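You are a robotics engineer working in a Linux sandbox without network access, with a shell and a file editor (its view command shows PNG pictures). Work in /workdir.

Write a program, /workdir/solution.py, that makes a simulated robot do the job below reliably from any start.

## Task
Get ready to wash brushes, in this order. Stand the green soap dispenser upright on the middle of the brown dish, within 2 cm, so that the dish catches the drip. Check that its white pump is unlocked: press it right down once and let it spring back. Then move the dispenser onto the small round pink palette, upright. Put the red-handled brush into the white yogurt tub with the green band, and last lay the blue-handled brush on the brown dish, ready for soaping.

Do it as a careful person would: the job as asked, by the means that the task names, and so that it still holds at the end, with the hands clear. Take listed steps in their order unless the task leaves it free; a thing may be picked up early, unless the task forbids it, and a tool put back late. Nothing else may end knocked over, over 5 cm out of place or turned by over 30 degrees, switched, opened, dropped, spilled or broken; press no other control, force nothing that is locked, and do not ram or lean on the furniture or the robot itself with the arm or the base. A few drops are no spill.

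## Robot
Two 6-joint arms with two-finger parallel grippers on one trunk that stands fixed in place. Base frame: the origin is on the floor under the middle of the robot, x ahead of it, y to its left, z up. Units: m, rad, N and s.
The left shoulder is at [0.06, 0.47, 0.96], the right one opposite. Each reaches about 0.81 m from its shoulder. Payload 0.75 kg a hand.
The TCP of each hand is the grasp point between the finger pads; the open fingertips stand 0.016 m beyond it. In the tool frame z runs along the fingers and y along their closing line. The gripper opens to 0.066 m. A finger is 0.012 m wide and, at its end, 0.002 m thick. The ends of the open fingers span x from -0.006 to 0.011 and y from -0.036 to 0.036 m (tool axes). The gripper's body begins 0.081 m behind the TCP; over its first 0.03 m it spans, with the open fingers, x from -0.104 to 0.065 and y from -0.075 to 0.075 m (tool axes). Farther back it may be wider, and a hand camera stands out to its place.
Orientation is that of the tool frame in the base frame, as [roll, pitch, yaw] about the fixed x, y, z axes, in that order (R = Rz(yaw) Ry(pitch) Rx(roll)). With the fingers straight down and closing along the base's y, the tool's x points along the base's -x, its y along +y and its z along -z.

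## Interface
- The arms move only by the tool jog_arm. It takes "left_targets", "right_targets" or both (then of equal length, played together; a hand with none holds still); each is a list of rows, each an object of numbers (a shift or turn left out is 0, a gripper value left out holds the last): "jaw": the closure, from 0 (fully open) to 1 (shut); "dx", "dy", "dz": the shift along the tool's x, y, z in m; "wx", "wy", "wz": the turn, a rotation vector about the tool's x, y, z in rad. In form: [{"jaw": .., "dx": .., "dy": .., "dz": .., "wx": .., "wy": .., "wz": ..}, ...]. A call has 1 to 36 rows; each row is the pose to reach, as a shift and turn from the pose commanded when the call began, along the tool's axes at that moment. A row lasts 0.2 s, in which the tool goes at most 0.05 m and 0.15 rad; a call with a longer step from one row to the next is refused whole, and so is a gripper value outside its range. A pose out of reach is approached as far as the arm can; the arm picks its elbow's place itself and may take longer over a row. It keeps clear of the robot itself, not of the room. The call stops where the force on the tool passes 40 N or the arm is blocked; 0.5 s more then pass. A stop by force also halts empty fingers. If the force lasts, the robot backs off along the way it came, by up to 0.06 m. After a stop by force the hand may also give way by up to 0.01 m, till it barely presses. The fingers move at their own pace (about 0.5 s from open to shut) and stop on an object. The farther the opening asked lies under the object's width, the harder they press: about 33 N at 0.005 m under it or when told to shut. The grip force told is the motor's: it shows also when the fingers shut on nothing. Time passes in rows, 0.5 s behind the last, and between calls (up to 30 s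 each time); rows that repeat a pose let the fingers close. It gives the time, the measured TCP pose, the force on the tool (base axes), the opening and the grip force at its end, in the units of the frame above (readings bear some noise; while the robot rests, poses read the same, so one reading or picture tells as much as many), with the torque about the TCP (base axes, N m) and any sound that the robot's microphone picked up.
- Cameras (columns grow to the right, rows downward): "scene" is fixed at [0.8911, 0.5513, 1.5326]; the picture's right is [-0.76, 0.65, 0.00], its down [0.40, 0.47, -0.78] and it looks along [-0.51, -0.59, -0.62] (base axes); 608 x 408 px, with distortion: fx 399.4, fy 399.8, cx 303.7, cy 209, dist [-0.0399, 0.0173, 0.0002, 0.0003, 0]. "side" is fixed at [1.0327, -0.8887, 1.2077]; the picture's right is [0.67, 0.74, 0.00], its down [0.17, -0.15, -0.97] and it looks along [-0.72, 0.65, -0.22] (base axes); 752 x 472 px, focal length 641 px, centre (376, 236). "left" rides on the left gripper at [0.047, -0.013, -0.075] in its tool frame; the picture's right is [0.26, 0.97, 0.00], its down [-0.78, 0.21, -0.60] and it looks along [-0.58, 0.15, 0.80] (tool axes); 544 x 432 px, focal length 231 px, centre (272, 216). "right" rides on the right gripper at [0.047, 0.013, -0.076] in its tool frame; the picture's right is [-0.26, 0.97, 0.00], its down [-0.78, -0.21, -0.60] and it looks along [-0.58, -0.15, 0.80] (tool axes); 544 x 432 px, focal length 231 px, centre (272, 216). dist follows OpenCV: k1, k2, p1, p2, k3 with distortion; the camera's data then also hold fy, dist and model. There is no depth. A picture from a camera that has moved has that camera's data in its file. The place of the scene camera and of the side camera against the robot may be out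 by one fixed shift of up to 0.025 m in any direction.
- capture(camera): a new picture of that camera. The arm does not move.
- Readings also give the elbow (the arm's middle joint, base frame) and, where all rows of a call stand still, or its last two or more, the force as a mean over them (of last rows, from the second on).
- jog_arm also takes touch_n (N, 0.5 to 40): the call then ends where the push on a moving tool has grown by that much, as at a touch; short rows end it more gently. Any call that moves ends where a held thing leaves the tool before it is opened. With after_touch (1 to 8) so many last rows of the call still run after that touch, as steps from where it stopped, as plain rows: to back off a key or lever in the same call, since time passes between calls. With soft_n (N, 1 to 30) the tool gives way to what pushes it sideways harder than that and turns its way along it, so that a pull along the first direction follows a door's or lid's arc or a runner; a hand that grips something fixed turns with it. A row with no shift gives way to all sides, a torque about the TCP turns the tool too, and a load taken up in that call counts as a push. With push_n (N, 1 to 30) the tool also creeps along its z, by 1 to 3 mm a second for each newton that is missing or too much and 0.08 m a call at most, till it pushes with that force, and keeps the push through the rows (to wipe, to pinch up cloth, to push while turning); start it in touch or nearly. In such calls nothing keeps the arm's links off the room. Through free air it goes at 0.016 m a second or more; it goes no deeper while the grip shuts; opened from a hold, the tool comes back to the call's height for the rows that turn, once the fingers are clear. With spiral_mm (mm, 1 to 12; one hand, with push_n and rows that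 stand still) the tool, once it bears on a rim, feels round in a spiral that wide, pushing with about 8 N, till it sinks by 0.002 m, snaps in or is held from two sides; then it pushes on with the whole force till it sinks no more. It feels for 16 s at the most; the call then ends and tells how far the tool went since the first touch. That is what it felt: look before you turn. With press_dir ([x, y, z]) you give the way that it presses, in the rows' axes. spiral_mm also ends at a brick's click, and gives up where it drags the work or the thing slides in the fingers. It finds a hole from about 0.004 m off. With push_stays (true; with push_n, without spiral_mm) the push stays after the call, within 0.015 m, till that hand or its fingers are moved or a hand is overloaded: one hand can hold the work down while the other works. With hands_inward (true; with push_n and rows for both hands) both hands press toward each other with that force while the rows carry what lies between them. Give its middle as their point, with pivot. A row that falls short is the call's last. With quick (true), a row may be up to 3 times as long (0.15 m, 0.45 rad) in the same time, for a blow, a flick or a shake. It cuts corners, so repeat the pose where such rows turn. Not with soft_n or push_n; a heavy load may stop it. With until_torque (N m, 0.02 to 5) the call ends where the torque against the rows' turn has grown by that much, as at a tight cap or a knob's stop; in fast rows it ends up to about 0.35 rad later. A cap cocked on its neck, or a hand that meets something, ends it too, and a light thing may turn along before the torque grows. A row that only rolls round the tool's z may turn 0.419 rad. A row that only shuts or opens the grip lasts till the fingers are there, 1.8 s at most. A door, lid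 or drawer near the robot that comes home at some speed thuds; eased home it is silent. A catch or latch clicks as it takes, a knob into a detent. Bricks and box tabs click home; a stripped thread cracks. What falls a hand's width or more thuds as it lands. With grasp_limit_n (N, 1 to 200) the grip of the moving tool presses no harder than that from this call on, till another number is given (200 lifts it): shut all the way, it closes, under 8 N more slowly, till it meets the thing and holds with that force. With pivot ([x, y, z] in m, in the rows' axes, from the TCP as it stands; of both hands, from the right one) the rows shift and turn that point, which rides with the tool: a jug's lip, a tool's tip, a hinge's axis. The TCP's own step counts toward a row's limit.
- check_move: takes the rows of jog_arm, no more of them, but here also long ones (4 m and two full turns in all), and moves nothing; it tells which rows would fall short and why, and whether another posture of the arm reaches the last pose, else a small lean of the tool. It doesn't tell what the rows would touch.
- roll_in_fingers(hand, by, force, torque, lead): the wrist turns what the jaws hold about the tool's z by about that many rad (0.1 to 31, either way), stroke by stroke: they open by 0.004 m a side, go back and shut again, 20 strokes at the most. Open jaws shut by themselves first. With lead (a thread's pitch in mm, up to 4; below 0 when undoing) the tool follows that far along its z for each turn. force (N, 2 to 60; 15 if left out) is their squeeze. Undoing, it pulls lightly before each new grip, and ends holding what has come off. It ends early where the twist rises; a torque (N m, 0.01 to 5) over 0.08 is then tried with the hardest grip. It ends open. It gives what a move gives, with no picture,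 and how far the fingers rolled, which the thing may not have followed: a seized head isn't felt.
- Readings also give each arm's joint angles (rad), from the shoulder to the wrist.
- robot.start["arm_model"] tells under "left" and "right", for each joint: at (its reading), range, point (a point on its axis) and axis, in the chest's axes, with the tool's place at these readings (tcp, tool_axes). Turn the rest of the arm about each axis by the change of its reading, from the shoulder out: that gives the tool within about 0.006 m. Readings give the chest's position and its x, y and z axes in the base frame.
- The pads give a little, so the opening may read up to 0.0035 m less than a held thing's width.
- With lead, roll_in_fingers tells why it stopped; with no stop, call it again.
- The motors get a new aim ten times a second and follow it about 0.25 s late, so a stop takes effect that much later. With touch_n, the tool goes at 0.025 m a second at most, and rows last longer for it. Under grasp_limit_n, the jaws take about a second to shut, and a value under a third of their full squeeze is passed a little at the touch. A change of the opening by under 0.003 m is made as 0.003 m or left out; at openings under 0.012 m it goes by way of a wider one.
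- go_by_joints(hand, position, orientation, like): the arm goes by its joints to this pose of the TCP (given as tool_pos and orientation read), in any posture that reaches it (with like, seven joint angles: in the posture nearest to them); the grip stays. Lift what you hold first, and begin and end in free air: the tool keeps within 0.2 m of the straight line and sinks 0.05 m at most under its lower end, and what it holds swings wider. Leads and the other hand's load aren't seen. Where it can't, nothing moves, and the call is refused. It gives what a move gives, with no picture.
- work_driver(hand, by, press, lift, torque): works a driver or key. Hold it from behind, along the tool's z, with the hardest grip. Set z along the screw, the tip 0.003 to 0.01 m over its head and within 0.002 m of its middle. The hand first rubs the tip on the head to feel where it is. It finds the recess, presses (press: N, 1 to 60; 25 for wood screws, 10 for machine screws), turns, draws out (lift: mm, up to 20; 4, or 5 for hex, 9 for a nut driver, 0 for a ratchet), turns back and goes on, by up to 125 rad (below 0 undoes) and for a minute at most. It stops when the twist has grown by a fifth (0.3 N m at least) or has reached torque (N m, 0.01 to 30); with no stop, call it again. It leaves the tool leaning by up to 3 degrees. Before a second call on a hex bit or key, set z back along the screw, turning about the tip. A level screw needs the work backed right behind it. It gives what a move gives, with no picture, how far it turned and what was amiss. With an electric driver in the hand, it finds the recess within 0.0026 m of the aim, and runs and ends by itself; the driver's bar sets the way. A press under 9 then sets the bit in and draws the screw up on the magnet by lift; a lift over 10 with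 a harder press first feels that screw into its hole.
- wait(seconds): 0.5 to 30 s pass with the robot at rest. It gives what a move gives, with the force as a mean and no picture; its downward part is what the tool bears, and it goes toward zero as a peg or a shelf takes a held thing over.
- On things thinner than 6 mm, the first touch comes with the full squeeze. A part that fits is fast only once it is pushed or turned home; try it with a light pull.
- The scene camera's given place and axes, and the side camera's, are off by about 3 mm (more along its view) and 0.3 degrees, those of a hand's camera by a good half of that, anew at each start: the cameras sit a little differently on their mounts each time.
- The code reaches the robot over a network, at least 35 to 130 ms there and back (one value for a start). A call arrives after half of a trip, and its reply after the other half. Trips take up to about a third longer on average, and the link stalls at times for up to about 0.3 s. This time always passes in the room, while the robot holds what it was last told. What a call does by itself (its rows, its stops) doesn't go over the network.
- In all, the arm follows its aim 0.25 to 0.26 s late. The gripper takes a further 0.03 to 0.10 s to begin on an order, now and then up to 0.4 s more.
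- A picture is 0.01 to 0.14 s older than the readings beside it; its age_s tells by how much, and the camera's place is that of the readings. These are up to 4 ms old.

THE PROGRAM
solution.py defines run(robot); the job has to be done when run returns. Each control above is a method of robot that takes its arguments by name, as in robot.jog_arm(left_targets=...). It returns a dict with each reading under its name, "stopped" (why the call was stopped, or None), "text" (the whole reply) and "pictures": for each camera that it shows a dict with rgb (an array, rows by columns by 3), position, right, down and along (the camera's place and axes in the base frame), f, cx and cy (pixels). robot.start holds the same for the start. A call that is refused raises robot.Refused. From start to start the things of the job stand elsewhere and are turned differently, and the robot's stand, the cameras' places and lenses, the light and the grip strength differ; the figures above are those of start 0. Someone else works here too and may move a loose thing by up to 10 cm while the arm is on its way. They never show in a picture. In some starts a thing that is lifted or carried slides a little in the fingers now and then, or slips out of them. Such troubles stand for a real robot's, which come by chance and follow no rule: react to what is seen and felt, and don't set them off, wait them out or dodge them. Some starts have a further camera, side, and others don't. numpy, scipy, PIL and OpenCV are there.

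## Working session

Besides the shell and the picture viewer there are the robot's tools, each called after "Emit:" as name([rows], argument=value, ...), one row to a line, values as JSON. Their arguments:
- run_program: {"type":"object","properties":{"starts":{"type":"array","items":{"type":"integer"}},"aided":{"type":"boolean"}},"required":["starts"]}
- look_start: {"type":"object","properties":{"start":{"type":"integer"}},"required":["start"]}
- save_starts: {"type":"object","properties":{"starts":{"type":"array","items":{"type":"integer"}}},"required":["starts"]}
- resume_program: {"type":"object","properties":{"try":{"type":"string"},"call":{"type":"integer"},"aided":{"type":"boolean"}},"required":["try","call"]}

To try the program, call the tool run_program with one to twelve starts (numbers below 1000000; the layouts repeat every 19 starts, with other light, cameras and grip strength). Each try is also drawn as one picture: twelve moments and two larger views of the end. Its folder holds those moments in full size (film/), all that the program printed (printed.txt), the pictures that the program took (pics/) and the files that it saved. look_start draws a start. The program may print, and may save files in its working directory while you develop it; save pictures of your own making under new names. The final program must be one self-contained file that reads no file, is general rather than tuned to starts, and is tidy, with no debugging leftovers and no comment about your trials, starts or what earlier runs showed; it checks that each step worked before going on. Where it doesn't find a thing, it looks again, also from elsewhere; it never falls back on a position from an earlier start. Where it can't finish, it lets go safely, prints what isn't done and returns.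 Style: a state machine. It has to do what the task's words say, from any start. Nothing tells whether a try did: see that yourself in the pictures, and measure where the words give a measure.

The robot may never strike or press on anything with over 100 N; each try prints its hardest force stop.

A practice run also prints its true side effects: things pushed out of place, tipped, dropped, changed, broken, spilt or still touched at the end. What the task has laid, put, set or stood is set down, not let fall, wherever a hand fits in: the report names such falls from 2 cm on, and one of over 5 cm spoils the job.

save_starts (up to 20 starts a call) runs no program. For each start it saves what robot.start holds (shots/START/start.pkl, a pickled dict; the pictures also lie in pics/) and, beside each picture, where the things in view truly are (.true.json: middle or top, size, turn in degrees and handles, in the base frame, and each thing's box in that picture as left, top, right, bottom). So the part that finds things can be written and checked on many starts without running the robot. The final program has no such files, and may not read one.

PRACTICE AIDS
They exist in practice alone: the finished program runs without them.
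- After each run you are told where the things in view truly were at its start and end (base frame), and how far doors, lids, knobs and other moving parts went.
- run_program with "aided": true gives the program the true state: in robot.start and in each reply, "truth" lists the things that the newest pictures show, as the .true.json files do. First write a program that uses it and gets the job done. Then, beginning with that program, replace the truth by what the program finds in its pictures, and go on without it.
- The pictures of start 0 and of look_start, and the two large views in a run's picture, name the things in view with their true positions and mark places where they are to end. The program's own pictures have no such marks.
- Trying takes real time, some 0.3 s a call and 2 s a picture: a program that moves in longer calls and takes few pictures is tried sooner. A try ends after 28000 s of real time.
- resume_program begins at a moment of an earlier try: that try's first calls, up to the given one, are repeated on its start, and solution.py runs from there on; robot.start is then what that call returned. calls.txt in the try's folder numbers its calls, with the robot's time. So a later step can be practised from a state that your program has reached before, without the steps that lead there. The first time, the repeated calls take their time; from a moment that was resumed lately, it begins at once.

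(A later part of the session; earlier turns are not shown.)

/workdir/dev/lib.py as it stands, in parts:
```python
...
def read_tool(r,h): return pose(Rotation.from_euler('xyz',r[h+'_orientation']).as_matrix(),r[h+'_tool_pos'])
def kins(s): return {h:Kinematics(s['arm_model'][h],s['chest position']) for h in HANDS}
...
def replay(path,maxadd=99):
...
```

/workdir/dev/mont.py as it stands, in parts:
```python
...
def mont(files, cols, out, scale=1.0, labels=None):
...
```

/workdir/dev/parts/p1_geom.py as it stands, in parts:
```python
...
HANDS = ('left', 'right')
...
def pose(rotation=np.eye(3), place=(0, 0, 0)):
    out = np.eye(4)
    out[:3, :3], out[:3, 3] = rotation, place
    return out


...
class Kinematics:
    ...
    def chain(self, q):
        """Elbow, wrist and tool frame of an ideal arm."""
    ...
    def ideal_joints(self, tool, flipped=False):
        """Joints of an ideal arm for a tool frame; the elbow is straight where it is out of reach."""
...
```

```bash
cd /workdir/dev; cat parts/p4_things.py; cat lib.py dbg.py e3.py ed.py mont.py
```

```text
# ---------------------------------------------------------------- models of the things

def rings(*levels, count=40, power=2.0):
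    """Points on level rings, each given as (height, radius) or (height, radius in x, radius in y)."""
    angles = np.linspace(0, 2 * np.pi, count, endpoint=False)
    x, y = (np.sign(t) * np.abs(t) ** (2 / power) for t in (np.cos(angles), np.sin(angles)))
    return np.vstack([np.c_[level[1] * x, level[-1] * y, np.full(count, level[0])] for level in levels])


def rod(*sections, power=2.0):
    """Points on cross-sections along x, each given as (x, half width, half height)."""
    return rings(*sections, count=16, power=power)[:, [2, 0, 1]]


def outline(parts, frame, view):
    """Points along the visible edges of convex parts: places, pixels, outward normals and the part of each."""
    hulls, found = [], []
    for points, _ in parts:
        points = apply(frame, points)
        points = points[(points - view.frame[:3, 3]) @ view.frame[:3, 2] > 0.015]
        if len(points) < 8:
            return None
        pixels = view.project(points)
        corners = cv2.convexHull(pixels.astype(np.float32), returnPoints=False).ravel()
        corners = np.r_[corners, corners[0]]
        sides = np.diff(pixels[corners], axis=0)
        normals = sides[:, ::-1] * [1, -1] / (norm(sides)[:, None] + 1e-9)
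        hulls.append((pixels[corners[:-1]], normals, norm(points.mean(0) - view.frame[:3, 3])))
        lengths = np.r_[0, np.cumsum(norm(sides))]
        count = int(np.clip(lengths[-1] / 2.5, 8, 110))
        at = np.interp((np.arange(count) + 0.5) / count * lengths[-1], lengths, np.arange(len(lengths)))
        side = np.minimum(at.astype(int), len(sides) - 1)
        share = (at - side)[:, None]
        found.append((points[corners[side]] * (1 - share) + points[corners[side + 1]] * share, normals[side]))
    places, normals = (np.vstack(column) for column in zip(*found))
    owner = np.repeat(np.arange(len(parts)), [len(f[0]) for f in found])
    pixels = view.project(places)
    keep = view.shows(pixels + 3 * normals) & view.shows(pixels - 3 * normals)
    for k, (corners, sides, distance) in enumerate(hulls):
        inside = (((pixels + normals)[:, None] - corners) * sides).sum(-1).max(1) < 0
        hides = np.array([j != k and (distance < hulls[j][2] or parts[j][1][0] == parts[k][1][0])
                          for j in range(len(parts))])
        keep &= ~(inside & hides[owner])
    return (places[keep], pixels[keep], normals[keep], owner[keep]) if keep.sum() > 5 else None


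def find_edges(parts, view, pixels, normals, owner, reach):
    """For each outline point: how far out the picture's edge lies, how sure that is, and if the robot hides it."""
    steps = np.arange(-np.ceil(reach) - 3, np.ceil(reach) + 3.1, 0.5)
    line = pixels[:, None] + steps[:, None] * normals[:, None]
    profile = view.sample(view.rgb, line)
    slope = norm(profile[:, 7:-5] - profile[:, 5:-7])
    match = np.zeros_like(slope)
    for k in np.unique(owner):
        mine = [view.sample(view.colours[colour], line[owner == k]) for colour in parts[k][1]]
        inner = np.array([np.maximum(m[:, 2:-10], m[:, 4:-8]) for m in mine])
        outer = np.array([(m[:, 10:-2] + m[:, 12:]) / 2 for m in mine])
        match[owner == k] = (inner * (1 - outer)).max(0) * (1 - 0.6 * outer.max(0))
    match *= ramp(slope, 4, 12)
    merit = match * slope * np.exp(-0.7 * (steps[6:-6] / reach) ** 2)
    merit[:, 1:-1] *= (slope[:, 1:-1] >= slope[:, :-2]) & (slope[:, 1:-1] >= slope[:, 2:])
    best, rows = merit[:, 1:-1].argmax(1) + 1, np.arange(len(merit))
    before, peak, after = (slope[rows, best + k] for k in (-1, 0, 1))
    offsets = steps[6:-6][best] + 0.25 * np.clip((before - after) / (before + after - 2 * peak - 1e-6), -1, 1)
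    black = view.sample(view.colours['black'], line)
    sure = match[rows, best] * (merit[rows, best] > 0) * (1 - 0.7 * black[rows, best + 11])
    return offsets, sure, black[:, len(steps) // 2 - 3] > 0.5


def fit_outline(parts, guess, views, slack, reaches=(0.014, 0.008, 0.004, 0.002, 0.002)):
    """The pose near a guess that best explains the edges, the share of the outline found, and the pose's spread."""
    frame, prior = guess, np.diag(np.asarray(slack, float) ** -2)
    for reach in reaches:
        normal, pull, found, looked = prior.copy(), prior @ gap(frame, guess), 0.0, 8.0
        for view in views:
            edge = outline(parts, frame, view)
            if edge is None:
                continue
            places, pixels, normals, owner = edge
            scale = view.focal[0] / np.median((places - view.frame[:3, 3]) @ view.frame[:3, 2])
            span = np.clip(reach * scale, 2.5, 45)
            offsets, sure, hidden = find_edges(parts, view, pixels, normals, owner, span)
            by_shift = ((view.project(places + np.eye(3)[:, None] * 1e-4) - pixels) * normals).sum(-1).T / 1e-4
            rows = np.hstack([by_shift, np.cross(places - frame[:3, 3], by_shift)])
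            noise = np.hypot(0.5, 0.0005 * scale)
            weight = sure / (1 + (offsets / max(span / 3, noise)) ** 2) / noise ** 2
            weight *= min(0.5, 15 / (sure.sum() + 1))
            normal += rows.T @ (rows * weight[:, None])
            pull += rows.T @ (offsets * weight)
            found += ((sure > 0.15) & (np.abs(offsets) < 2.5 * noise) & ~hidden).sum()
            looked += (~hidden).sum()
        frame = nudged(frame, np.linalg.solve(normal, pull))
    return frame, found / looked, np.sqrt(np.diag(np.linalg.inv(normal)))


class Thing:
    """A thing of the job: its shape for seeing and for keeping clear, and where it was last seen.

    parts: convex point sets with their colours. probes: (points, colours, weight[, cap]) for the search.
    solids: upright prisms with round ends, as (middle x, half length, radius, bottom, top).
    rests: the ways it may rest, as poses over the first probe's middle. turns: how many headings to try.
    """

    def __init__(self, name, parts, probes, solids, rests=(np.eye(4),), turns=1):
        self.name, self.parts, self.probes, self.solids = name, parts, probes, solids
        self.rests, self.turns = rests, turns
        self.frame = None
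        self.slack = (0.02, 0.02, 0.0015, 0.003, 0.003, 0.001) if turns == 1 else (0.02, 0.02, 0.006, 0.06, 0.06, 0.3)

    def distance(self, points):
        """From each point to the thing's surface."""
        x, y, z = apply(inverse(self.frame), points).T
        gaps = np.array([(np.hypot(np.maximum(np.abs(x - middle) - half, 0), y) - radius,
                          np.maximum(bottom - z, z - top)) for middle, half, radius, bottom, top in self.solids])
        return (np.linalg.norm(np.maximum(gaps, 0), axis=1) + np.minimum(gaps.max(1), 0)).min(0)

    def likeness(self, frames, views, probes=None):
        """For each of many poses, how well the colours in the pictures fit the thing."""
        total = np.zeros(len(frames))
        for points, colours, weight, *cap in probes or self.probes:
            places = points @ frames[:, :3, :3].transpose(0, 2, 1) + frames[:, None, :3, 3]
            matched, seen = 0.0, 0.0
            for view in views:
                pixels = view.project(places)
                match = np.max([view.sample(view.colours[colour], pixels) for colour in colours], axis=0)
                visible = view.shows(pixels) * (1 - view.sample(view.colours['black'], pixels))
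                matched, seen = matched + (match * visible).mean(1), seen + visible.mean(1)
            total += np.minimum(weight * matched / np.maximum(seen, 0.7), min(cap, default=1))
        return total

    def candidates(self, views):
        """The few poses on the table that look most like the thing."""
        spots = np.mgrid[AREA[0] + 0.05:AREA[1] - 0.1:0.008, AREA[2] + 0.05:AREA[3] - 0.05:0.008].reshape(2, -1).T
        middle, found = self.probes[0][0].mean(0), []
        for rest in self.rests:
            rest = shifted(rest, TABLE_Z * UP - apply(rest, middle) * [1, 1, 0])
            frames = np.tile(rest, (len(spots), 1, 1))
            frames[:, :2, 3] += spots
            key = [(middle[None], self.probes[0][1], 1)] if self.turns > 1 else self.probes[:1]
            likely = spots[self.likeness(frames, views, key) > 0.3]
            for yaw in np.linspace(0, 2 * np.pi, self.turns, endpoint=False)[:len(likely) and self.turns]:
                frames = np.tile(pose(rot_z(yaw)) @ rest, (len(likely), 1, 1))
                frames[:, :2, 3] += likely
                scores = self.likeness(frames, views)
                found += [(scores[k], frames[k]) for k in np.argsort(-scores)[:300 // self.turns + 3]]
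        best = []
        for score, frame in sorted(found, key=lambda f: -f[0]):
            if len(best) < 5 and score > 0.3 and all(norm(gap(frame, b) * [1, 1, 1, .05, .05, .05]) > 0.03 for b in best):
                best.append(frame)
        return best

    def fit(self, guess, views, slack=None):
        """The pose near a guess, a grade for how well it fits (about 1 when well), and its spread."""
        frame, share, spread = fit_outline(self.parts, guess, views, self.slack if slack is None else slack)
        return frame, share * 0.6 + self.likeness(frame[None], views)[0] * 0.6, spread

    def search(self, views):
        fits = [self.fit(frame, views) for frame in self.candidates(views)]
        return max(fits, key=lambda f: f[1], default=(None, 0, None))


COLLAR_Z, COLLAR_WIDTH = 0.1265, 0.031
PUMP_TOP, PUMP_STROKE = 0.165, 0.013
DISH_RIM, TUB_RIM = 0.026, 0.128
BRUSH_HALF, HANDLE_RADIUS = 0.1, 0.006


def make_dispenser():
    body = np.vstack([rings((0, .0325, .0195), (.002, .0355, .0225), (.007, .0375, .0245), (.072, .0385, .0255),
                            (.082, .036, .0228), power=2.7),
                      rings((.092, .0297, .0192), power=2.35), rings((.102, .02, .0155), (.111, .0115))])
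    collar = rings((.1193, COLLAR_WIDTH / 2), (.1335, COLLAR_WIDTH / 2), count=24)
    head = np.array([(x, side * y, z) for x, y in ((-.011, .0065), (-.007, .011), (.0075, .011), (.038, .0045))
                     for side in (1, -1) for z in (.157, PUMP_TOP)])
    return Thing(
        'soap dispenser', [(body, ('green', 'white')), (collar, ('white',)), (head, ('white',))],
        [(rings((.08, .028, .016), (.095, .014, .01), count=8), ('green',), 0.55),
         (rings((.015, .03, .017), (.045, .03, .017), count=8), ('green', 'white'), 0.25),
         (np.array([(0, 0, COLLAR_Z), (0, 0, .161), (.015, 0, .161), (.03, 0, .161)]), ('white',), 0.25),
         (rings((.07, .055, .043), count=12), ('green',), -0.15)],
        [(0, .014, .025, 0, .085), (0, .01, .019, .085, .1), (0, 0, .016, .1, .135), (.015, .015, .009, .153, PUMP_TOP)],
        rests=[np.eye(4)] + [pose(rot_x(side * np.pi / 2), (0, 0, .025)) for side in (1, -1)], turns=24)


def make_dish():
    return Thing('brown dish', [(rings((.025, .0647)), ('brown',))],
                 [(rings((.024, .054), (.024, .035), count=14), ('brown',), 0.85),
                  (rings((.02, .085), count=16), ('brown',), -0.7), (rings((.02, .085), count=16), ('wood',), 0.25)],
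                 [(0, 0, .065, 0, DISH_RIM)])


def make_palette():
    return Thing('pink palette', [(rings((0, .043), (.0115, .05)), ('pink',))],
                 [(rings((.01, .044), (.01, .03), count=12), ('pink',), 1), (rings((.01, .065), count=12), ('pink',), -1)],
                 [(0, 0, .05, 0, .012)])


def make_tub():
    return Thing('yogurt tub',
                 [(rings((.004, .0445), (.022, .0458)), ('green',)), (rings((.121, .056), (.127, .056)), ('white',))],
                 [(rings((TUB_RIM, .047), (TUB_RIM, .03), count=12), ('grey',), 0.7),
                  (rings((TUB_RIM, .072), count=16), ('grey',), -0.3), (rings((.08, .02), count=6), ('green',), -0.7),
                  (rings((.013, .045), count=24), ('green',), 1.4, 0.45)],
                 [(0, 0, .056, 0, TUB_RIM)])


def make_brush(colour):
    def line(start, end, count, y=0.0):
        return np.c_[np.linspace(start, end, count), np.full(count, y), np.zeros(count)]

    return Thing(
        f'{colour} brush',
        [(rod((-BRUSH_HALF, .0057, .005), (.05, .0073, .0057), power=2.6), (colour,)),
         (rod((.05, .011, .004), (.071, .0118, .0038), power=8), ('white',))],
        [(line(-.092, .042, 12), (colour,), 0.8), (line(.057, .065, 2), ('white',), 0.25),
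         (np.vstack([line(-.09, .04, 6, y) for y in (-.017, .017)]), (colour,), -0.4),
         (line(.06, .095, 4), (colour,), -0.5), (line(-.13, -.112, 2), (colour,), -0.15)],
        [(-.025, .069, .007, -HANDLE_RADIUS, HANDLE_RADIUS), (.075, .013, .013, -HANDLE_RADIUS, HANDLE_RADIUS)],
        rests=[pose(place=(0, 0, HANDLE_RADIUS + z)) for z in (0, DISH_RIM)], turns=72)


import glob, pickle, json, time, sys
for _f in sorted(glob.glob('/workdir/dev/parts/p*.py')): exec(compile(open(_f).read(),_f,'exec'))
np.set_printoptions(precision=4,suppress=True,linewidth=170)
from mont import mont
def read_tool(r,h): return pose(Rotation.from_euler('xyz',r[h+'_orientation']).as_matrix(),r[h+'_tool_pos'])
def kins(s): return {h:Kinematics(s['arm_model'][h],s['chest position']) for h in HANDS}
def mkview(K,cam,pic,last):
    if cam not in HANDS: return View(cam,pic)
    T=read_tool(last,cam); return View(cam,pic,K[cam].ideal_joints(T,last[cam+'_joint angles'][5]<0),T)
def truth(i,cam=None):
    T={}
    for f in glob.glob(f'/workdir/shots/{i}/pics/000_{cam or "*"}.true.json'):
        for t in json.load(open(f))['things']: T[t['name']]=t
    return T
def shot(i): return pickle.load(open(f'/workdir/shots/{i}/start.pkl','rb'))
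def replay(path,maxadd=99):
    L=pickle.load(open(path,'rb')); s=L[0][2]; K=kins(s); C=Calibration(K)
    V=[mkview(K,c,s['pictures'][c],s) for c in ['scene','left','right']]
    for n,k,r in L:
        if 't' in r: last=r
        if n=='capture': V.append(mkview(K,k['camera'],r['pictures'][k['camera']],last))
    for i,v in enumerate(V):
        if (i==0 or v.camera!='scene') and i<maxadd: C.add(v)
    for v in V:
        if v not in C.views: v.frame=C.views[0].frame if v.camera=='scene' else C.camera_frame(v)
    return V,K,C
def overlay(parts,T,v,size=380,edges=True):
    e=outline(parts,T,v)
    if e is None: return None
    px=e[1]; c=(px.min(0)+px.max(0))/2; r=(px.max(0)-px.min(0)).max()/2+8; k=size/(2*r)
    A=np.array([[k,0,size/2-k*c[0]],[0,k,size/2-k*c[1]]])
    im=cv2.warpAffine(v.rgb[...,::-1].clip(0,255).astype(np.uint8),A,(size,size),flags=cv2.INTER_CUBIC)
    o,s,h=find_edges(parts,v,*e[1:],3)
    for p,n,oo,ss in zip(px,e[2],o,s):
        cv2.circle(im,(A@np.r_[p,1]).round().astype(int),1,(255,255,0) if ss>.15 else (0,0,255),-1)
    return im
import pickle, time
LOG=[]
_call=Link.call
def _logged(self,control,**k):
    r=_call(self,control,**k); LOG.append((control,k,r)); return r
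Link.call=_logged
NOTE=open('notes.txt','w')
np.set_printoptions(precision=4,suppress=True,linewidth=200)
def note(*a): print(len(LOG)-1,*a,file=NOTE,flush=True)
def run(robot):
    LOG.append(('start',{},robot.start))
    try: main(robot)
    finally: pickle.dump(LOG,open('log.pkl','wb'))
def main(robot):
    l=Link(robot); A={h:Arm(l,h) for h in HANDS}; C=Calibration({h:A[h].kinematics for h in HANDS})
    def mk(c,p): return View(c,p) if c=='scene' else View(c,p,A[c].q,A[c].read_tool())
    def cap(c):
        v=mk(c,l.call('capture',camera=c)['pictures'][c])
        if c=='scene': v.frame=C.views[0].frame
        else: C.add(v)
        return v
    def line(a,T,pace=.02,settle=True,**k):
        S=a.tool; g=gap(S,T); a.follow([a.kinematics.joints(nudged(S,g*t)) for t in np.linspace(.1,1,10)],pace,**k); e=gap(T,a.tool)
        if settle: a.settle(T)
        note(a.hand,'line',np.round(e*1e3,1),np.round(gap(T,a.tool)*1e3,1),a.reading('ft_force'),a.width)
    def joint(a,T): a.follow(np.linspace(a.q,a.kinematics.joints(T),12)[1:]); note(a.hand,'joint',np.round(gap(T,a.tool)*1e3,1),a.q)
    def tr():
        for t in l.readings['truth']:
            if 'soap' in t['name'] or 'dish' in t['name']: note('   T',t['name'],t['centre'],t.get('yaw'),t.get('tilt'),t.get('now'))
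    P=lambda x,y,z,a,p,r=0: pose(pointing(a*DEG,p*DEG,r*DEG),(x,y,z))
    for c in ['scene','left','right']: C.add(mk(c,robot.start['pictures'][c]))
    R,L=A['right'],A['left']; V=[]
    for a in A.values(): a.synchronise()
    for T in [P(.45,.15,1.08,-40,85),P(.45,.3,1.05,-30,90,80),P(.38,.25,1.02,-55,60)]: joint(L,T); V.append(cap('left'))
    for T in [P(.45,-.3,1.08,30,90,-80),P(.45,-.15,1.08,40,85),P(.38,-.3,1.02,25,60)]: joint(R,T); V.append(cap('right'))
    V.append(cap('scene'))
    B,D,PA=make_dispenser(),make_dish(),make_palette()
    for t in (B,D,PA): t.frame,g,sd=t.search(V); note(t.name,t.frame[:3,3],g,sd)
    G=pose(pointing(0,25*DEG),B.frame[:3,3]+COLLAR_Z*UP)
    joint(R,G@pose(place=(0,0,-.08)))
    B.frame,g,sd=B.fit(B.frame,[cap('right'),cap('scene')]); note(B.frame[:3,3],g,sd)
    G=pose(pointing(0,25*DEG),apply(B.frame,COLLAR_Z*UP)); line(R,G); cap('right'); tr()
    note('width',R.grip(0),R.reading('grasp_force')); cap('right'); tr()
    line(R,shifted(G,.04*UP)); H=inverse(G)@B.frame
    T=pose(pointing(15*DEG,25*DEG),D.frame[:3,3]+(COLLAR_Z+.04)*UP); line(R,T)
    joint(L,P(.42,.12,.98,-45,65))
    V=[cap('right'),cap('left'),cap('scene')]; tr()
    for vs in (V[:1],V[1:],V):
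        F,g,sd=B.fit(R.tool@H,vs,(.01,.01,.01,.1,.1,.1)); note('held',np.round(gap(R.tool@H,F)*1e3,1),g,sd)
    H=inverse(R.tool)@F; D.frame=D.fit(D.frame,V)[0]
    for z in (.016,.012,.008,.004):
        line(R,pose(rot_z(heading(F[:3,0])),D.frame[:3,3]+z*UP)@inverse(H),.008,settle=z>.015,learn=z>.015); tr()
    R.grip(.066); tr(); line(R,R.tool@pose(place=(0,0,-.08)))
    V=[cap('right'),cap('left'),cap('scene')]; tr()
    B.frame,g,sd=B.fit(pose(F[:3,:3],D.frame[:3,3]+.008*UP),V); note('placed',B.frame[:3,3]-D.frame[:3,3],B.frame[:3,2],g,sd)
    R.grip(0); cap('right')
    T=pose(pointing(15*DEG,25*DEG),apply(B.frame,PUMP_TOP*UP))@pose(place=(-.006,0,-.015))
    line(R,shifted(T@pose(place=(0,0,-.06)),.015*UP)); line(R,shifted(T,.012*UP)); cap('left'); cap('right'); l.call('capture',camera='side')
    for z in (.004,0,-.004,-.008,-.012,-.016,-.02,-.024,-.028):
        line(R,shifted(T,z*UP),.006,settle=False,learn=False); cap('right'); tr()
        if z in (0,-.016,-.028): cap('left'); l.call('capture',camera='side')
    line(R,shifted(T,.02*UP),.006,learn=False); tr()
import glob
def sub(part,old,new,count=1):
    f=glob.glob(f'/workdir/dev/parts/{part}*.py')[0] if not part.endswith('.py') else part
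    s=open(f).read(); assert s.count(old)>=1,('missing',old[:70]); assert count==0 or s.count(old)==count,('many',s.count(old),old[:70])
    open(f,'w').write(s.replace(old,new))
def between(part,a,b,new):
    f=glob.glob(f'/workdir/dev/parts/{part}*.py')[0] if not part.endswith('.py') else part
    s=open(f).read(); assert s.count(a)==1,('start',s.count(a),a); i=s.index(a); j=s.index(b,i+1) if b else len(s)
    open(f,'w').write(s[:i]+new+s[j:])
import cv2, numpy as np, sys
def mont(files, cols, out, scale=1.0, labels=None):
    ims=[cv2.imread(f) if isinstance(f,str) else f for f in files]
    H=max(i.shape[0] for i in ims); W=max(i.shape[1] for i in ims)
    rows=(len(ims)+cols-1)//cols
    M=np.zeros((rows*H,cols*W,3),np.uint8)
    for k,i in enumerate(ims):
        i=i.copy()
        if labels: cv2.putText(i,str(labels[k]),(5,20),0,0.7,(0,0,255),2)
        M[k//cols*H:k//cols*H+i.shape[0],k%cols*W:k%cols*W+i.shape[1]]=i
    if scale!=1: M=cv2.resize(M,None,fx=scale,fy=scale,interpolation=cv2.INTER_AREA if scale<1 else cv2.INTER_CUBIC)
    cv2.imwrite(out,M)
```

```bash
cd /workdir/dev; rm -f V4.pkl d4.pkl; df -h /workdir | tail -1; ls ../runs/006_start0/pics | grep png | tr '\n' ' '; cat ../runs/006_start0/notes.txt | cut -c1-200 | tail -60
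```

```text
/dev/vda        252G  1.8G   80G   3% /
000_left.png 000_right.png 000_scene.png 000_side.png 005_left.png 007_left.png 010_left.png 014_right.png 016_right.png 019_right.png 020_scene.png 022_right.png 024_scene.png 027_right.png 030_right.png 042_right.png 043_left.png 045_scene.png 058_right.png 059_left.png 060_scene.png 062_right.png 068_left.png 069_right.png 070_side.png 073_right.png 075_right.png 076_left.png 077_side.png 079_right.png 082_right.png 084_right.png 087_right.png 088_left.png 089_side.png 091_right.png 094_right.png 096_right.png 097_left.png 098_side.png 39    T glazed dish [0.603, -0.036, 0.793] -38.0 0 None
39    T soap dispenser pump [0.608, -0.048, 0.948] None None -0.0
40 right line [ 0.6  0.1  0.5  3.1 -2.4  0.2] [ 0.6  0.1  0.5  3.1 -2.4  0.2] [-1.1, 0.9, 1.6] 0.0281
40    T soap dispenser [0.605, -0.036, 0.856] 105.0 2 None
40    T glazed dish [0.603, -0.036, 0.793] -38.0 0 None
40    T soap dispenser pump [0.608, -0.047, 0.946] None None -0.0
41 right line [ 0.8  0.4  3.6  1.6 -8.8  2. ] [ 0.8  0.4  3.6  1.6 -8.8  2. ] [2.7, 5.1, 3.2] 0.0281
41    T soap dispenser [0.605, -0.035, 0.855] 105.0 1 None
41    T glazed dish [0.603, -0.036, 0.793] -38.0 0 None
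41    T soap dispenser pump [0.608, -0.047, 0.945] None None -0.0
42    T soap dispenser [0.604, -0.033, 0.855] 105.0 0 None
42    T glazed dish [0.603, -0.036, 0.793] -38.0 0 None
42    T soap dispenser pump [0.607, -0.043, 0.944] None None -0.0
46 right line [  1.1   0.5  11.1  12.1 -16.4  -1.2] [-0.3  0.5 -0.8 -5.3  3.6  4.1] [-2.6, -2.9, 4.0] 0.066
49    T soap dispenser [0.604, -0.033, 0.855] 105.0 0 None
49    T glazed dish [0.603, -0.036, 0.793] -38.0 0 None
49    T soap dispenser pump [0.607, -0.043, 0.944] None None -0.0
49 placed [0.0016 0.0026 0.0076] [-0.0088  0.0003  1.    ] 1.0334242199176533 [0.0007 0.0005 0.0002 0.006  0.0067 0.0251]
53 right line [ 1.3 -0.6  4.8  8.6 -3.2 -1.1] [ 1.  -0.4  0.8  0.1 -3.6 -3.3] [2.7, 1.2, 4.7] 0.0
55 right line [-0.1 -0.1  2.   4.  -3.5 -4.5] [ 0.3  0.3  0.3  2.4 -1.9 -4.3] [-11.5, -11.6, 2.1] 0.0
59 right line [ 0.5  0.4  0.2 -0.1 -4.1  1.1] [ 0.5  0.4  0.2 -0.1 -4.1  1.1] [-1.0, -0.2, 4.8] 0.0
60    T soap dispenser [0.604, -0.033, 0.855] 105.0 0 None
60    T glazed dish [0.603, -0.036, 0.793] -38.0 0 None
60    T soap dispenser pump [0.607, -0.043, 0.944] None None 0.0003
61 right line [  0.8   0.    2.9   2.8 -11.4  -1.1] [  0.8   0.    2.9   2.8 -11.4  -1.1] [1.7, 3.7, 6.9] 0.0
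62    T soap dispenser [0.604, -0.033, 0.855] 105.0 0 None
62    T glazed dish [0.603, -0.036, 0.793] -38.0 0 None
62    T soap dispenser pump [0.607, -0.043, 0.943] None None 0.0013
65 right line [ 0.5  0.2  5.2  7.4 -7.7 -1.4] [ 0.5  0.2  5.2  7.4 -7.7 -1.4] [-3.1, -3.8, 5.3] 0.0
66    T soap dispenser [0.604, -0.033, 0.855] 105.0 0 None
66    T glazed dish [0.603, -0.036, 0.793] -38.0 0 None
66    T soap dispenser pump [0.607, -0.043, 0.942] None None 0.0027
67 right line [  1.4   0.2   9.4   7.5 -15.7   0.1] [  1.4   0.2   9.4   7.5 -15.7   0.1] [-1.3, 0.1, 7.8] 0.0
68    T soap dispenser [0.604, -0.033, 0.855] 105.0 0 None
68    T glazed dish [0.603, -0.036, 0.793] -38.0 0 None
68    T soap dispenser pump [0.607, -0.043, 0.942] None None 0.0026
69 right line [  1.6  -0.4  12.2  10.6 -19.4  -1.4] [  1.6  -0.4  12.2  10.6 -19.4  -1.4] [2.2, 2.0, 9.5] 0.0
70    T soap dispenser [0.604, -0.033, 0.855] 105.0 0 None
70    T glazed dish [0.603, -0.036, 0.793] -38.0 0 None
70    T soap dispenser pump [0.607, -0.043, 0.941] None None 0.0036
71 right line [  0.6   1.5  14.8  11.2 -22.9   6.6] [  0.6   1.5  14.8  11.2 -22.9   6.6] [-2.8, -4.3, 8.6] 0.0
72    T soap dispenser [0.604, -0.033, 0.855] 105.0 0 None
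72    T glazed dish [0.603, -0.036, 0.793] -38.0 0 None
72    T soap dispenser pump [0.607, -0.043, 0.939] None None 0.0052
75 right line [  0.2   2.5  17.9  10.1 -31.7   8.4] [  0.2   2.5  17.9  10.1 -31.7   8.4] [-4.3, -6.7, 10.3] 0.0
76    T soap dispenser [0.604, -0.033, 0.855] 105.0 0 None
76    T glazed dish [0.603, -0.036, 0.793] -38.0 0 None
76    T soap dispenser pump [0.607, -0.043, 0.939] None None 0.0056
77 right line [  1.8   1.8  21.6  23.  -34.9   2.9] [  1.8   1.8  21.6  23.  -34.9   2.9] [1.0, 2.4, 12.4] 0.0
78    T soap dispenser [0.604, -0.033, 0.855] 105.0 0 None
78    T glazed dish [0.603, -0.036, 0.793] -38.0 0 None
78    T soap dispenser pump [0.607, -0.043, 0.938] None None 0.0059
79 right line [  1.7   1.7  24.2  17.8 -39.5   6.4] [  1.7   1.7  24.2  17.8 -39.5   6.4] [-0.4, -1.0, 12.8] 0.0
80    T soap dispenser [0.604, -0.033, 0.855] 105.0 0 None
80    T glazed dish [0.603, -0.036, 0.793] -38.0 0 None
80    T soap dispenser pump [0.607, -0.043, 0.937] None None 0.007
84 right line [-0.  -0.4 -1.9 -3.5  1.   0.5] [ 0.9  0.6  0.9 -0.5 -0.6 -0.9] [-0.5, -2.3, -6.8] 0.0
84    T soap dispenser [0.604, -0.033, 0.855] 105.0 0 None
84    T glazed dish [0.603, -0.036, 0.793] -38.0 0 None
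84    T soap dispenser pump [0.607, -0.043, 0.944] None None -0.0
```

View /workdir/start0/pics/000_scene.png

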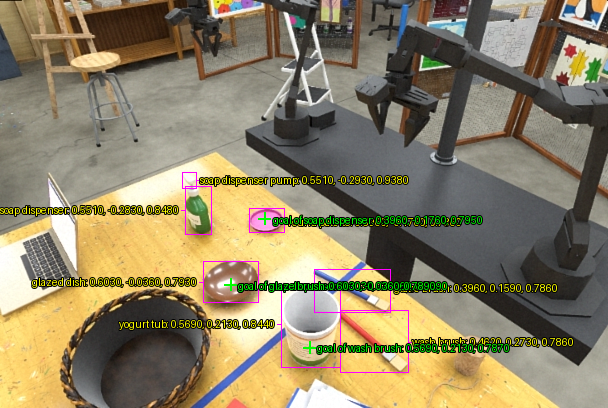

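```bash
cd /workdir/dev; python -c "
from mont import mont
p='../runs/006_start0/pics/'
n=['027_right','030_right','043_left','062_right','068_left','069_right','097_left','096_right','098_side']
mont([p+x+'.png' for x in n],3,'../view/a.png',0.85,n)"
```

```text
(no output)
```

View /workdir/view/a.png

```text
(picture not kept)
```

```bash
cd /workdir/dev; cat > an8.py <<'E'
exec(open('lib.py').read())
L=pickle.load(open('../runs/006_start0/log.pkl','rb')); K=kins(L[0][2])['right']
cmd=None
for i,(n,k,r) in enumerate(L):
    if n=='go_by_joints' and k['hand']=='right': cmd=pose(Rotation.from_euler('xyz',k['orientation']).as_matrix(),k['position'])
    if n=='jog_arm' and 'right_targets' in k:
        w=k['right_targets'][-1]; cmd=cmd@pose(Rotation.from_rotvec([w['wx'],w['wy'],w['wz']]).as_matrix(),[w['dx'],w['dy'],w['dz']])
        q=K.ideal_joints(read_tool(r,'right')); qc=K.ideal_joints(cmd)
        J=np.array([(K.chain(q+d*1e-4)[2][2,3]-K.chain(q)[2][2,3])/1e-4 for d in np.eye(6)])
        if i>20: print(i,'%.1f'%r['t'],np.round((qc-q)*1e3,1),np.round(J,2),r['right_ft_force'],r['right_grip_width'], np.round(q,2) if i%8==0 else '')
print(L[-1][2]['text'][:300])
E
python an8.py; ls -la --time-style=full-iso ../runs/006_start0/pics | awk '{print $7,$9}' | grep png | sed -n '1p;5p;8p;12p;20p;30p;34p'; tail -3 ../runs/006_start0/calls.txt | cut -c1-200
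```

```text
21 40.6 [  4.3  -3.3 -11.5  -0.1   4.6  -0.3] [ 0.   -0.51 -0.35 -0.06  0.14  0.  ] [-9.6, -6.3, 2.5] 0.066 
23 43.1 [ 3.7 -7.  -8.7  3.1  5.1 -4.2] [ 0.   -0.51 -0.35 -0.06  0.14  0.  ] [-7.3, -6.1, 4.1] 0.0281 
25 45.5 [  1.7 -46.  -14.5  -9.5   3.6   1.9] [ 0.   -0.51 -0.37 -0.06  0.12  0.  ] [0.4, -0.2, -12.3] 0.0281 
26 46.9 [  1.3 -46.6 -13.3 -11.5   9.7   4.1] [ 0.   -0.51 -0.37 -0.06  0.12  0.  ] [1.3, 1.3, -12.0] 0.0281 
27 48.2 [  1.2 -47.6 -12.8  -7.9   8.1   1.9] [ 0.   -0.51 -0.37 -0.06  0.12  0.  ] [6.5, 2.2, -9.3] 0.0281 
28 49.3 [  0.7 -48.7 -11.8  -9.3   8.1   3.8] [ 0.   -0.51 -0.37 -0.06  0.12  0.  ] [3.7, 2.5, -10.6] 0.0281 
29 53.1 [  1.1 -13.4 -19.2  -2.3   0.6  -2.4] [ 0.   -0.69 -0.43 -0.08 -0.    0.  ] [-12.7, -15.7, 0.9] 0.0281 
30 54.6 [  0.1 -59.8 -13.2 -15.   -9.2   6.8] [ 0.   -0.69 -0.43 -0.08 -0.01  0.  ] [2.5, 2.5, -8.0] 0.0281 
31 55.9 [ -2.6 -66.2  -3.3  -3.   -6.5  -4.1] [ 0.   -0.69 -0.43 -0.08 -0.    0.  ] [14.2, 16.6, -10.0] 0.0281 
32 57.1 [  1.1 -62.8 -16.4  -2.8   1.4  -7.6] [ 0.   -0.69 -0.44 -0.08 -0.01  0.  ] [6.9, 8.2, -10.0] 0.0281 [ 0.81  0.96  0.98 -1.33  0.47  1.5 ]
37 62.8 [ -2.6 -14.9 -11.5 -16.7  -5.6  10.9] [ 0.   -0.69 -0.43 -0.08 -0.    0.  ] [-11.7, -12.8, 2.0] 0.0281 
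38 64.3 [ -1.3 -57.2 -22.9  -3.8   1.5  -3.9] [ 0.   -0.69 -0.43 -0.08 -0.    0.  ] [2.7, 5.4, -9.3] 0.0281 
39 65.6 [ -1.  -16.5 -16.   -8.    2.7  -1. ] [ 0.   -0.69 -0.43 -0.08  0.    0.  ] [-10.7, -12.6, 2.7] 0.0281 
40 66.8 [ -0.5 -14.2  -5.7  -0.2  -0.1  -5.6] [ 0.   -0.69 -0.43 -0.08  0.01  0.  ] [-1.1, 0.9, 1.6] 0.0281 [ 0.81  1.01  0.98 -1.39  0.45  1.59]
41 68.1 [ -1.1 -10.3  -5.5   4.7  -1.5  -4.8] [ 0.   -0.69 -0.43 -0.08  0.01  0.  ] [2.7, 5.1, 3.2] 0.0281 
42 69.8 [ -1.5 -10.8  -6.6   9.8  -2.7 -14.6] [ 0.   -0.69 -0.43 -0.08  0.01  0.  ] [1.3, 3.4, 3.6] 0.066 
43 72.0 [  1.1 -44.8  -2.8   0.1   1.2  -2. ] [ 0.   -0.62 -0.41 -0.09  0.05  0.  ] [12.5, 13.8, -4.6] 0.066 
44 73.5 [ 0.9 -5.6 -2.1  5.8  1.4 -9.2] [ 0.   -0.62 -0.41 -0.08  0.05  0.  ] [0.2, 1.8, 4.5] 0.066 
45 74.8 [ 0.6 -4.9 -1.3 -2.9  6.7  1.6] [ 0.   -0.62 -0.41 -0.08  0.05  0.  ] [-0.4, -0.5, 3.4] 0.066 
46 75.8 [  1.   -6.7  -0.6 -15.2   7.6  15.2] [ 0.   -0.62 -0.41 -0.08  0.05  0.  ] [-2.6, -2.9, 4.0] 0.066 
50 79.1 [ 1.4 -8.8 -1.7 -9.1  0.7  4. ] [ 0.   -0.62 -0.41 -0.08  0.05  0.  ] [-3.8, -2.8, 2.9] 0.0 
52 81.6 [  4.2 -45.  -14.8  -5.2   8.1   1. ] [ 0.   -0.63 -0.43 -0.09 -0.    0.  ] [2.0, 0.1, -7.2] 0.0 
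53 82.9 [ 2.4 -7.9  1.5 -2.8  3.2 -0.3] [ 0.   -0.63 -0.43 -0.1   0.    0.  ] [2.7, 1.2, 4.7] 0.0 
54 84.7 [ -2.6  -5.3 -16.5   4.1  -5.2 -10.2] [ 0.   -0.68 -0.44 -0.09 -0.02  0.  ] [-13.2, -13.0, 1.8] 0.0 
55 85.8 [ -2.8  -8.5 -12.6   2.6  -6.7  -8.9] [ 0.   -0.68 -0.44 -0.09 -0.02  0.  ] [-11.5, -11.6, 2.1] 0.0 
59 89.0 [-1.8 -9.6  1.9  1.5 -2.8 -2.9] [ 0.   -0.68 -0.44 -0.09 -0.01  0.  ] [-1.0, -0.2, 4.8] 0.0 
61 90.8 [ -2.1  -6.2  -0.2  14.9  -4.6 -15.7] [ 0.   -0.68 -0.44 -0.09 -0.01  0.  ] [1.7, 3.7, 6.9] 0.0 
65 94.0 [-1.9 -2.1  1.8  6.1 -4.3 -4.6] [ 0.   -0.68 -0.44 -0.09 -0.01  0.  ] [-3.1, -3.8, 5.3] 0.0 
67 96.3 [-1.   1.7  5.   3.6 -4.5 -1.8] [ 0.   -0.68 -0.44 -0.09 -0.    0.  ] [-1.3, 0.1, 7.8] 0.0 
69 98.7 [-0.6  6.5  3.1  7.6 -5.4 -6.2] [ 0.   -0.68 -0.44 -0.09 -0.    0.  ] [2.2, 2.0, 9.5] 0.0 
71 101.2 [ 1.3 10.4  2.6  9.  -0.7 -2.9] [ 0.   -0.68 -0.44 -0.09  0.    0.  ] [-2.8, -4.3, 8.6] 0.0 
75 105.0 [-1.2 13.1  3.2 19.7 -3.8 -7.7] [ 0.   -0.68 -0.44 -0.09  0.01  0.  ] [-4.3, -6.7, 10.3] 0.0 
77 107.8 [ -2.3  16.6   5.8  29.1  -3.3 -19.3] [ 0.   -0.68 -0.44 -0.09  0.01  0.  ] [1.0, 2.4, 12.4] 0.0 
79 110.8 [ -2.3  21.2   4.6  29.7  -3.6 -17.4] [ 0.   -0.68 -0.44 -0.09  0.01  0.  ] [-0.4, -1.0, 12.8] 0.0 
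83 115.4 [ -1.4 -48.1 -17.5   3.3   6.1  -5.5] [ 0.   -0.68 -0.44 -0.09 -0.03  0.  ] [1.6, 1.4, -7.2] 0.0 
84 116.5 [ -1.7 -49.8  -6.1  -7.2   2.5   5.1] [ 0.   -0.68 -0.44 -0.09 -0.03  0.  ] [-0.5, -2.3, -6.8] 0.0 
t: 116.5
left_tool_pos: [0.4209, 0.1253, 0.9757]
left_orientation: [-3.135, 0.396, 2.377]
left_ft_force: [-0.2, 1.0, 0.5]
left_wrist_torque: [-0.02, -0.01, 0.01]
left_grip_width: 0.066
left_grasp_force: 0.1
left_joint angles: [0.759, 0.25, 0.0, 1.576, 0.01, 0.922, -0.012]
left_elbow: [0.1558, 0.3788
00:00:00.000000000 000_left.png
00:00:00.000000000 005_left.png
00:00:00.000000000 014_right.png
00:00:00.000000000 022_right.png
00:00:00.000000000 059_left.png
00:00:00.000000000 079_right.png
00:00:00.000000000 088_left.png
82 112.7 s capture
83 115.4 s jog_arm
84 116.5 s jog_arm
```

```bash
cd /workdir/dev; cat > an9.py <<'E'
exec(open('lib.py').read())
V,K,C=replay('../runs/006_start0/log.pkl',12)
L=pickle.load(open('../runs/006_start0/log.pkl','rb'))
out=[];j=3
for i,(n,k,r) in enumerate(L):
    if 't' in r: last=r
    if n=='capture':
        v=V[j]; j+=1
        out.append((i,v.camera,v.rgb.astype(np.uint8),v.frame,v.focal,v.centre,v.distortion,{h:(K[h].ideal_joints(read_tool(last,h)),last[h+'_grip_width']) for h in HANDS}))
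pickle.dump((out,{h:K[h].errors for h in HANDS}),open('g6.pkl','wb'))
print([(o[0],o[1]) for o in out])
E
sed -i "s/if v not in C.views: v.frame=/if v not in C.views and v.camera!='side': v.frame=/; s/if (i==0 or v.camera!='scene') and i<maxadd/if (i==0 or v.camera in HANDS) and i<maxadd/" lib.py; python an9.py
```

```text
[(4, 'left'), (6, 'left'), (8, 'left'), (11, 'right'), (13, 'right'), (15, 'right'), (16, 'scene'), (18, 'right'), (19, 'scene'), (22, 'right'), (24, 'right'), (34, 'right'), (35, 'left'), (36, 'scene'), (47, 'right'), (48, 'left'), (49, 'scene'), (51, 'right'), (56, 'left'), (57, 'right'), (58, 'side'), (60, 'right'), (62, 'right'), (63, 'left'), (64, 'side'), (66, 'right'), (68, 'right'), (70, 'right'), (72, 'right'), (73, 'left'), (74, 'side'), (76, 'right'), (78, 'right'), (80, 'right'), (81, 'left'), (82, 'side')]
```

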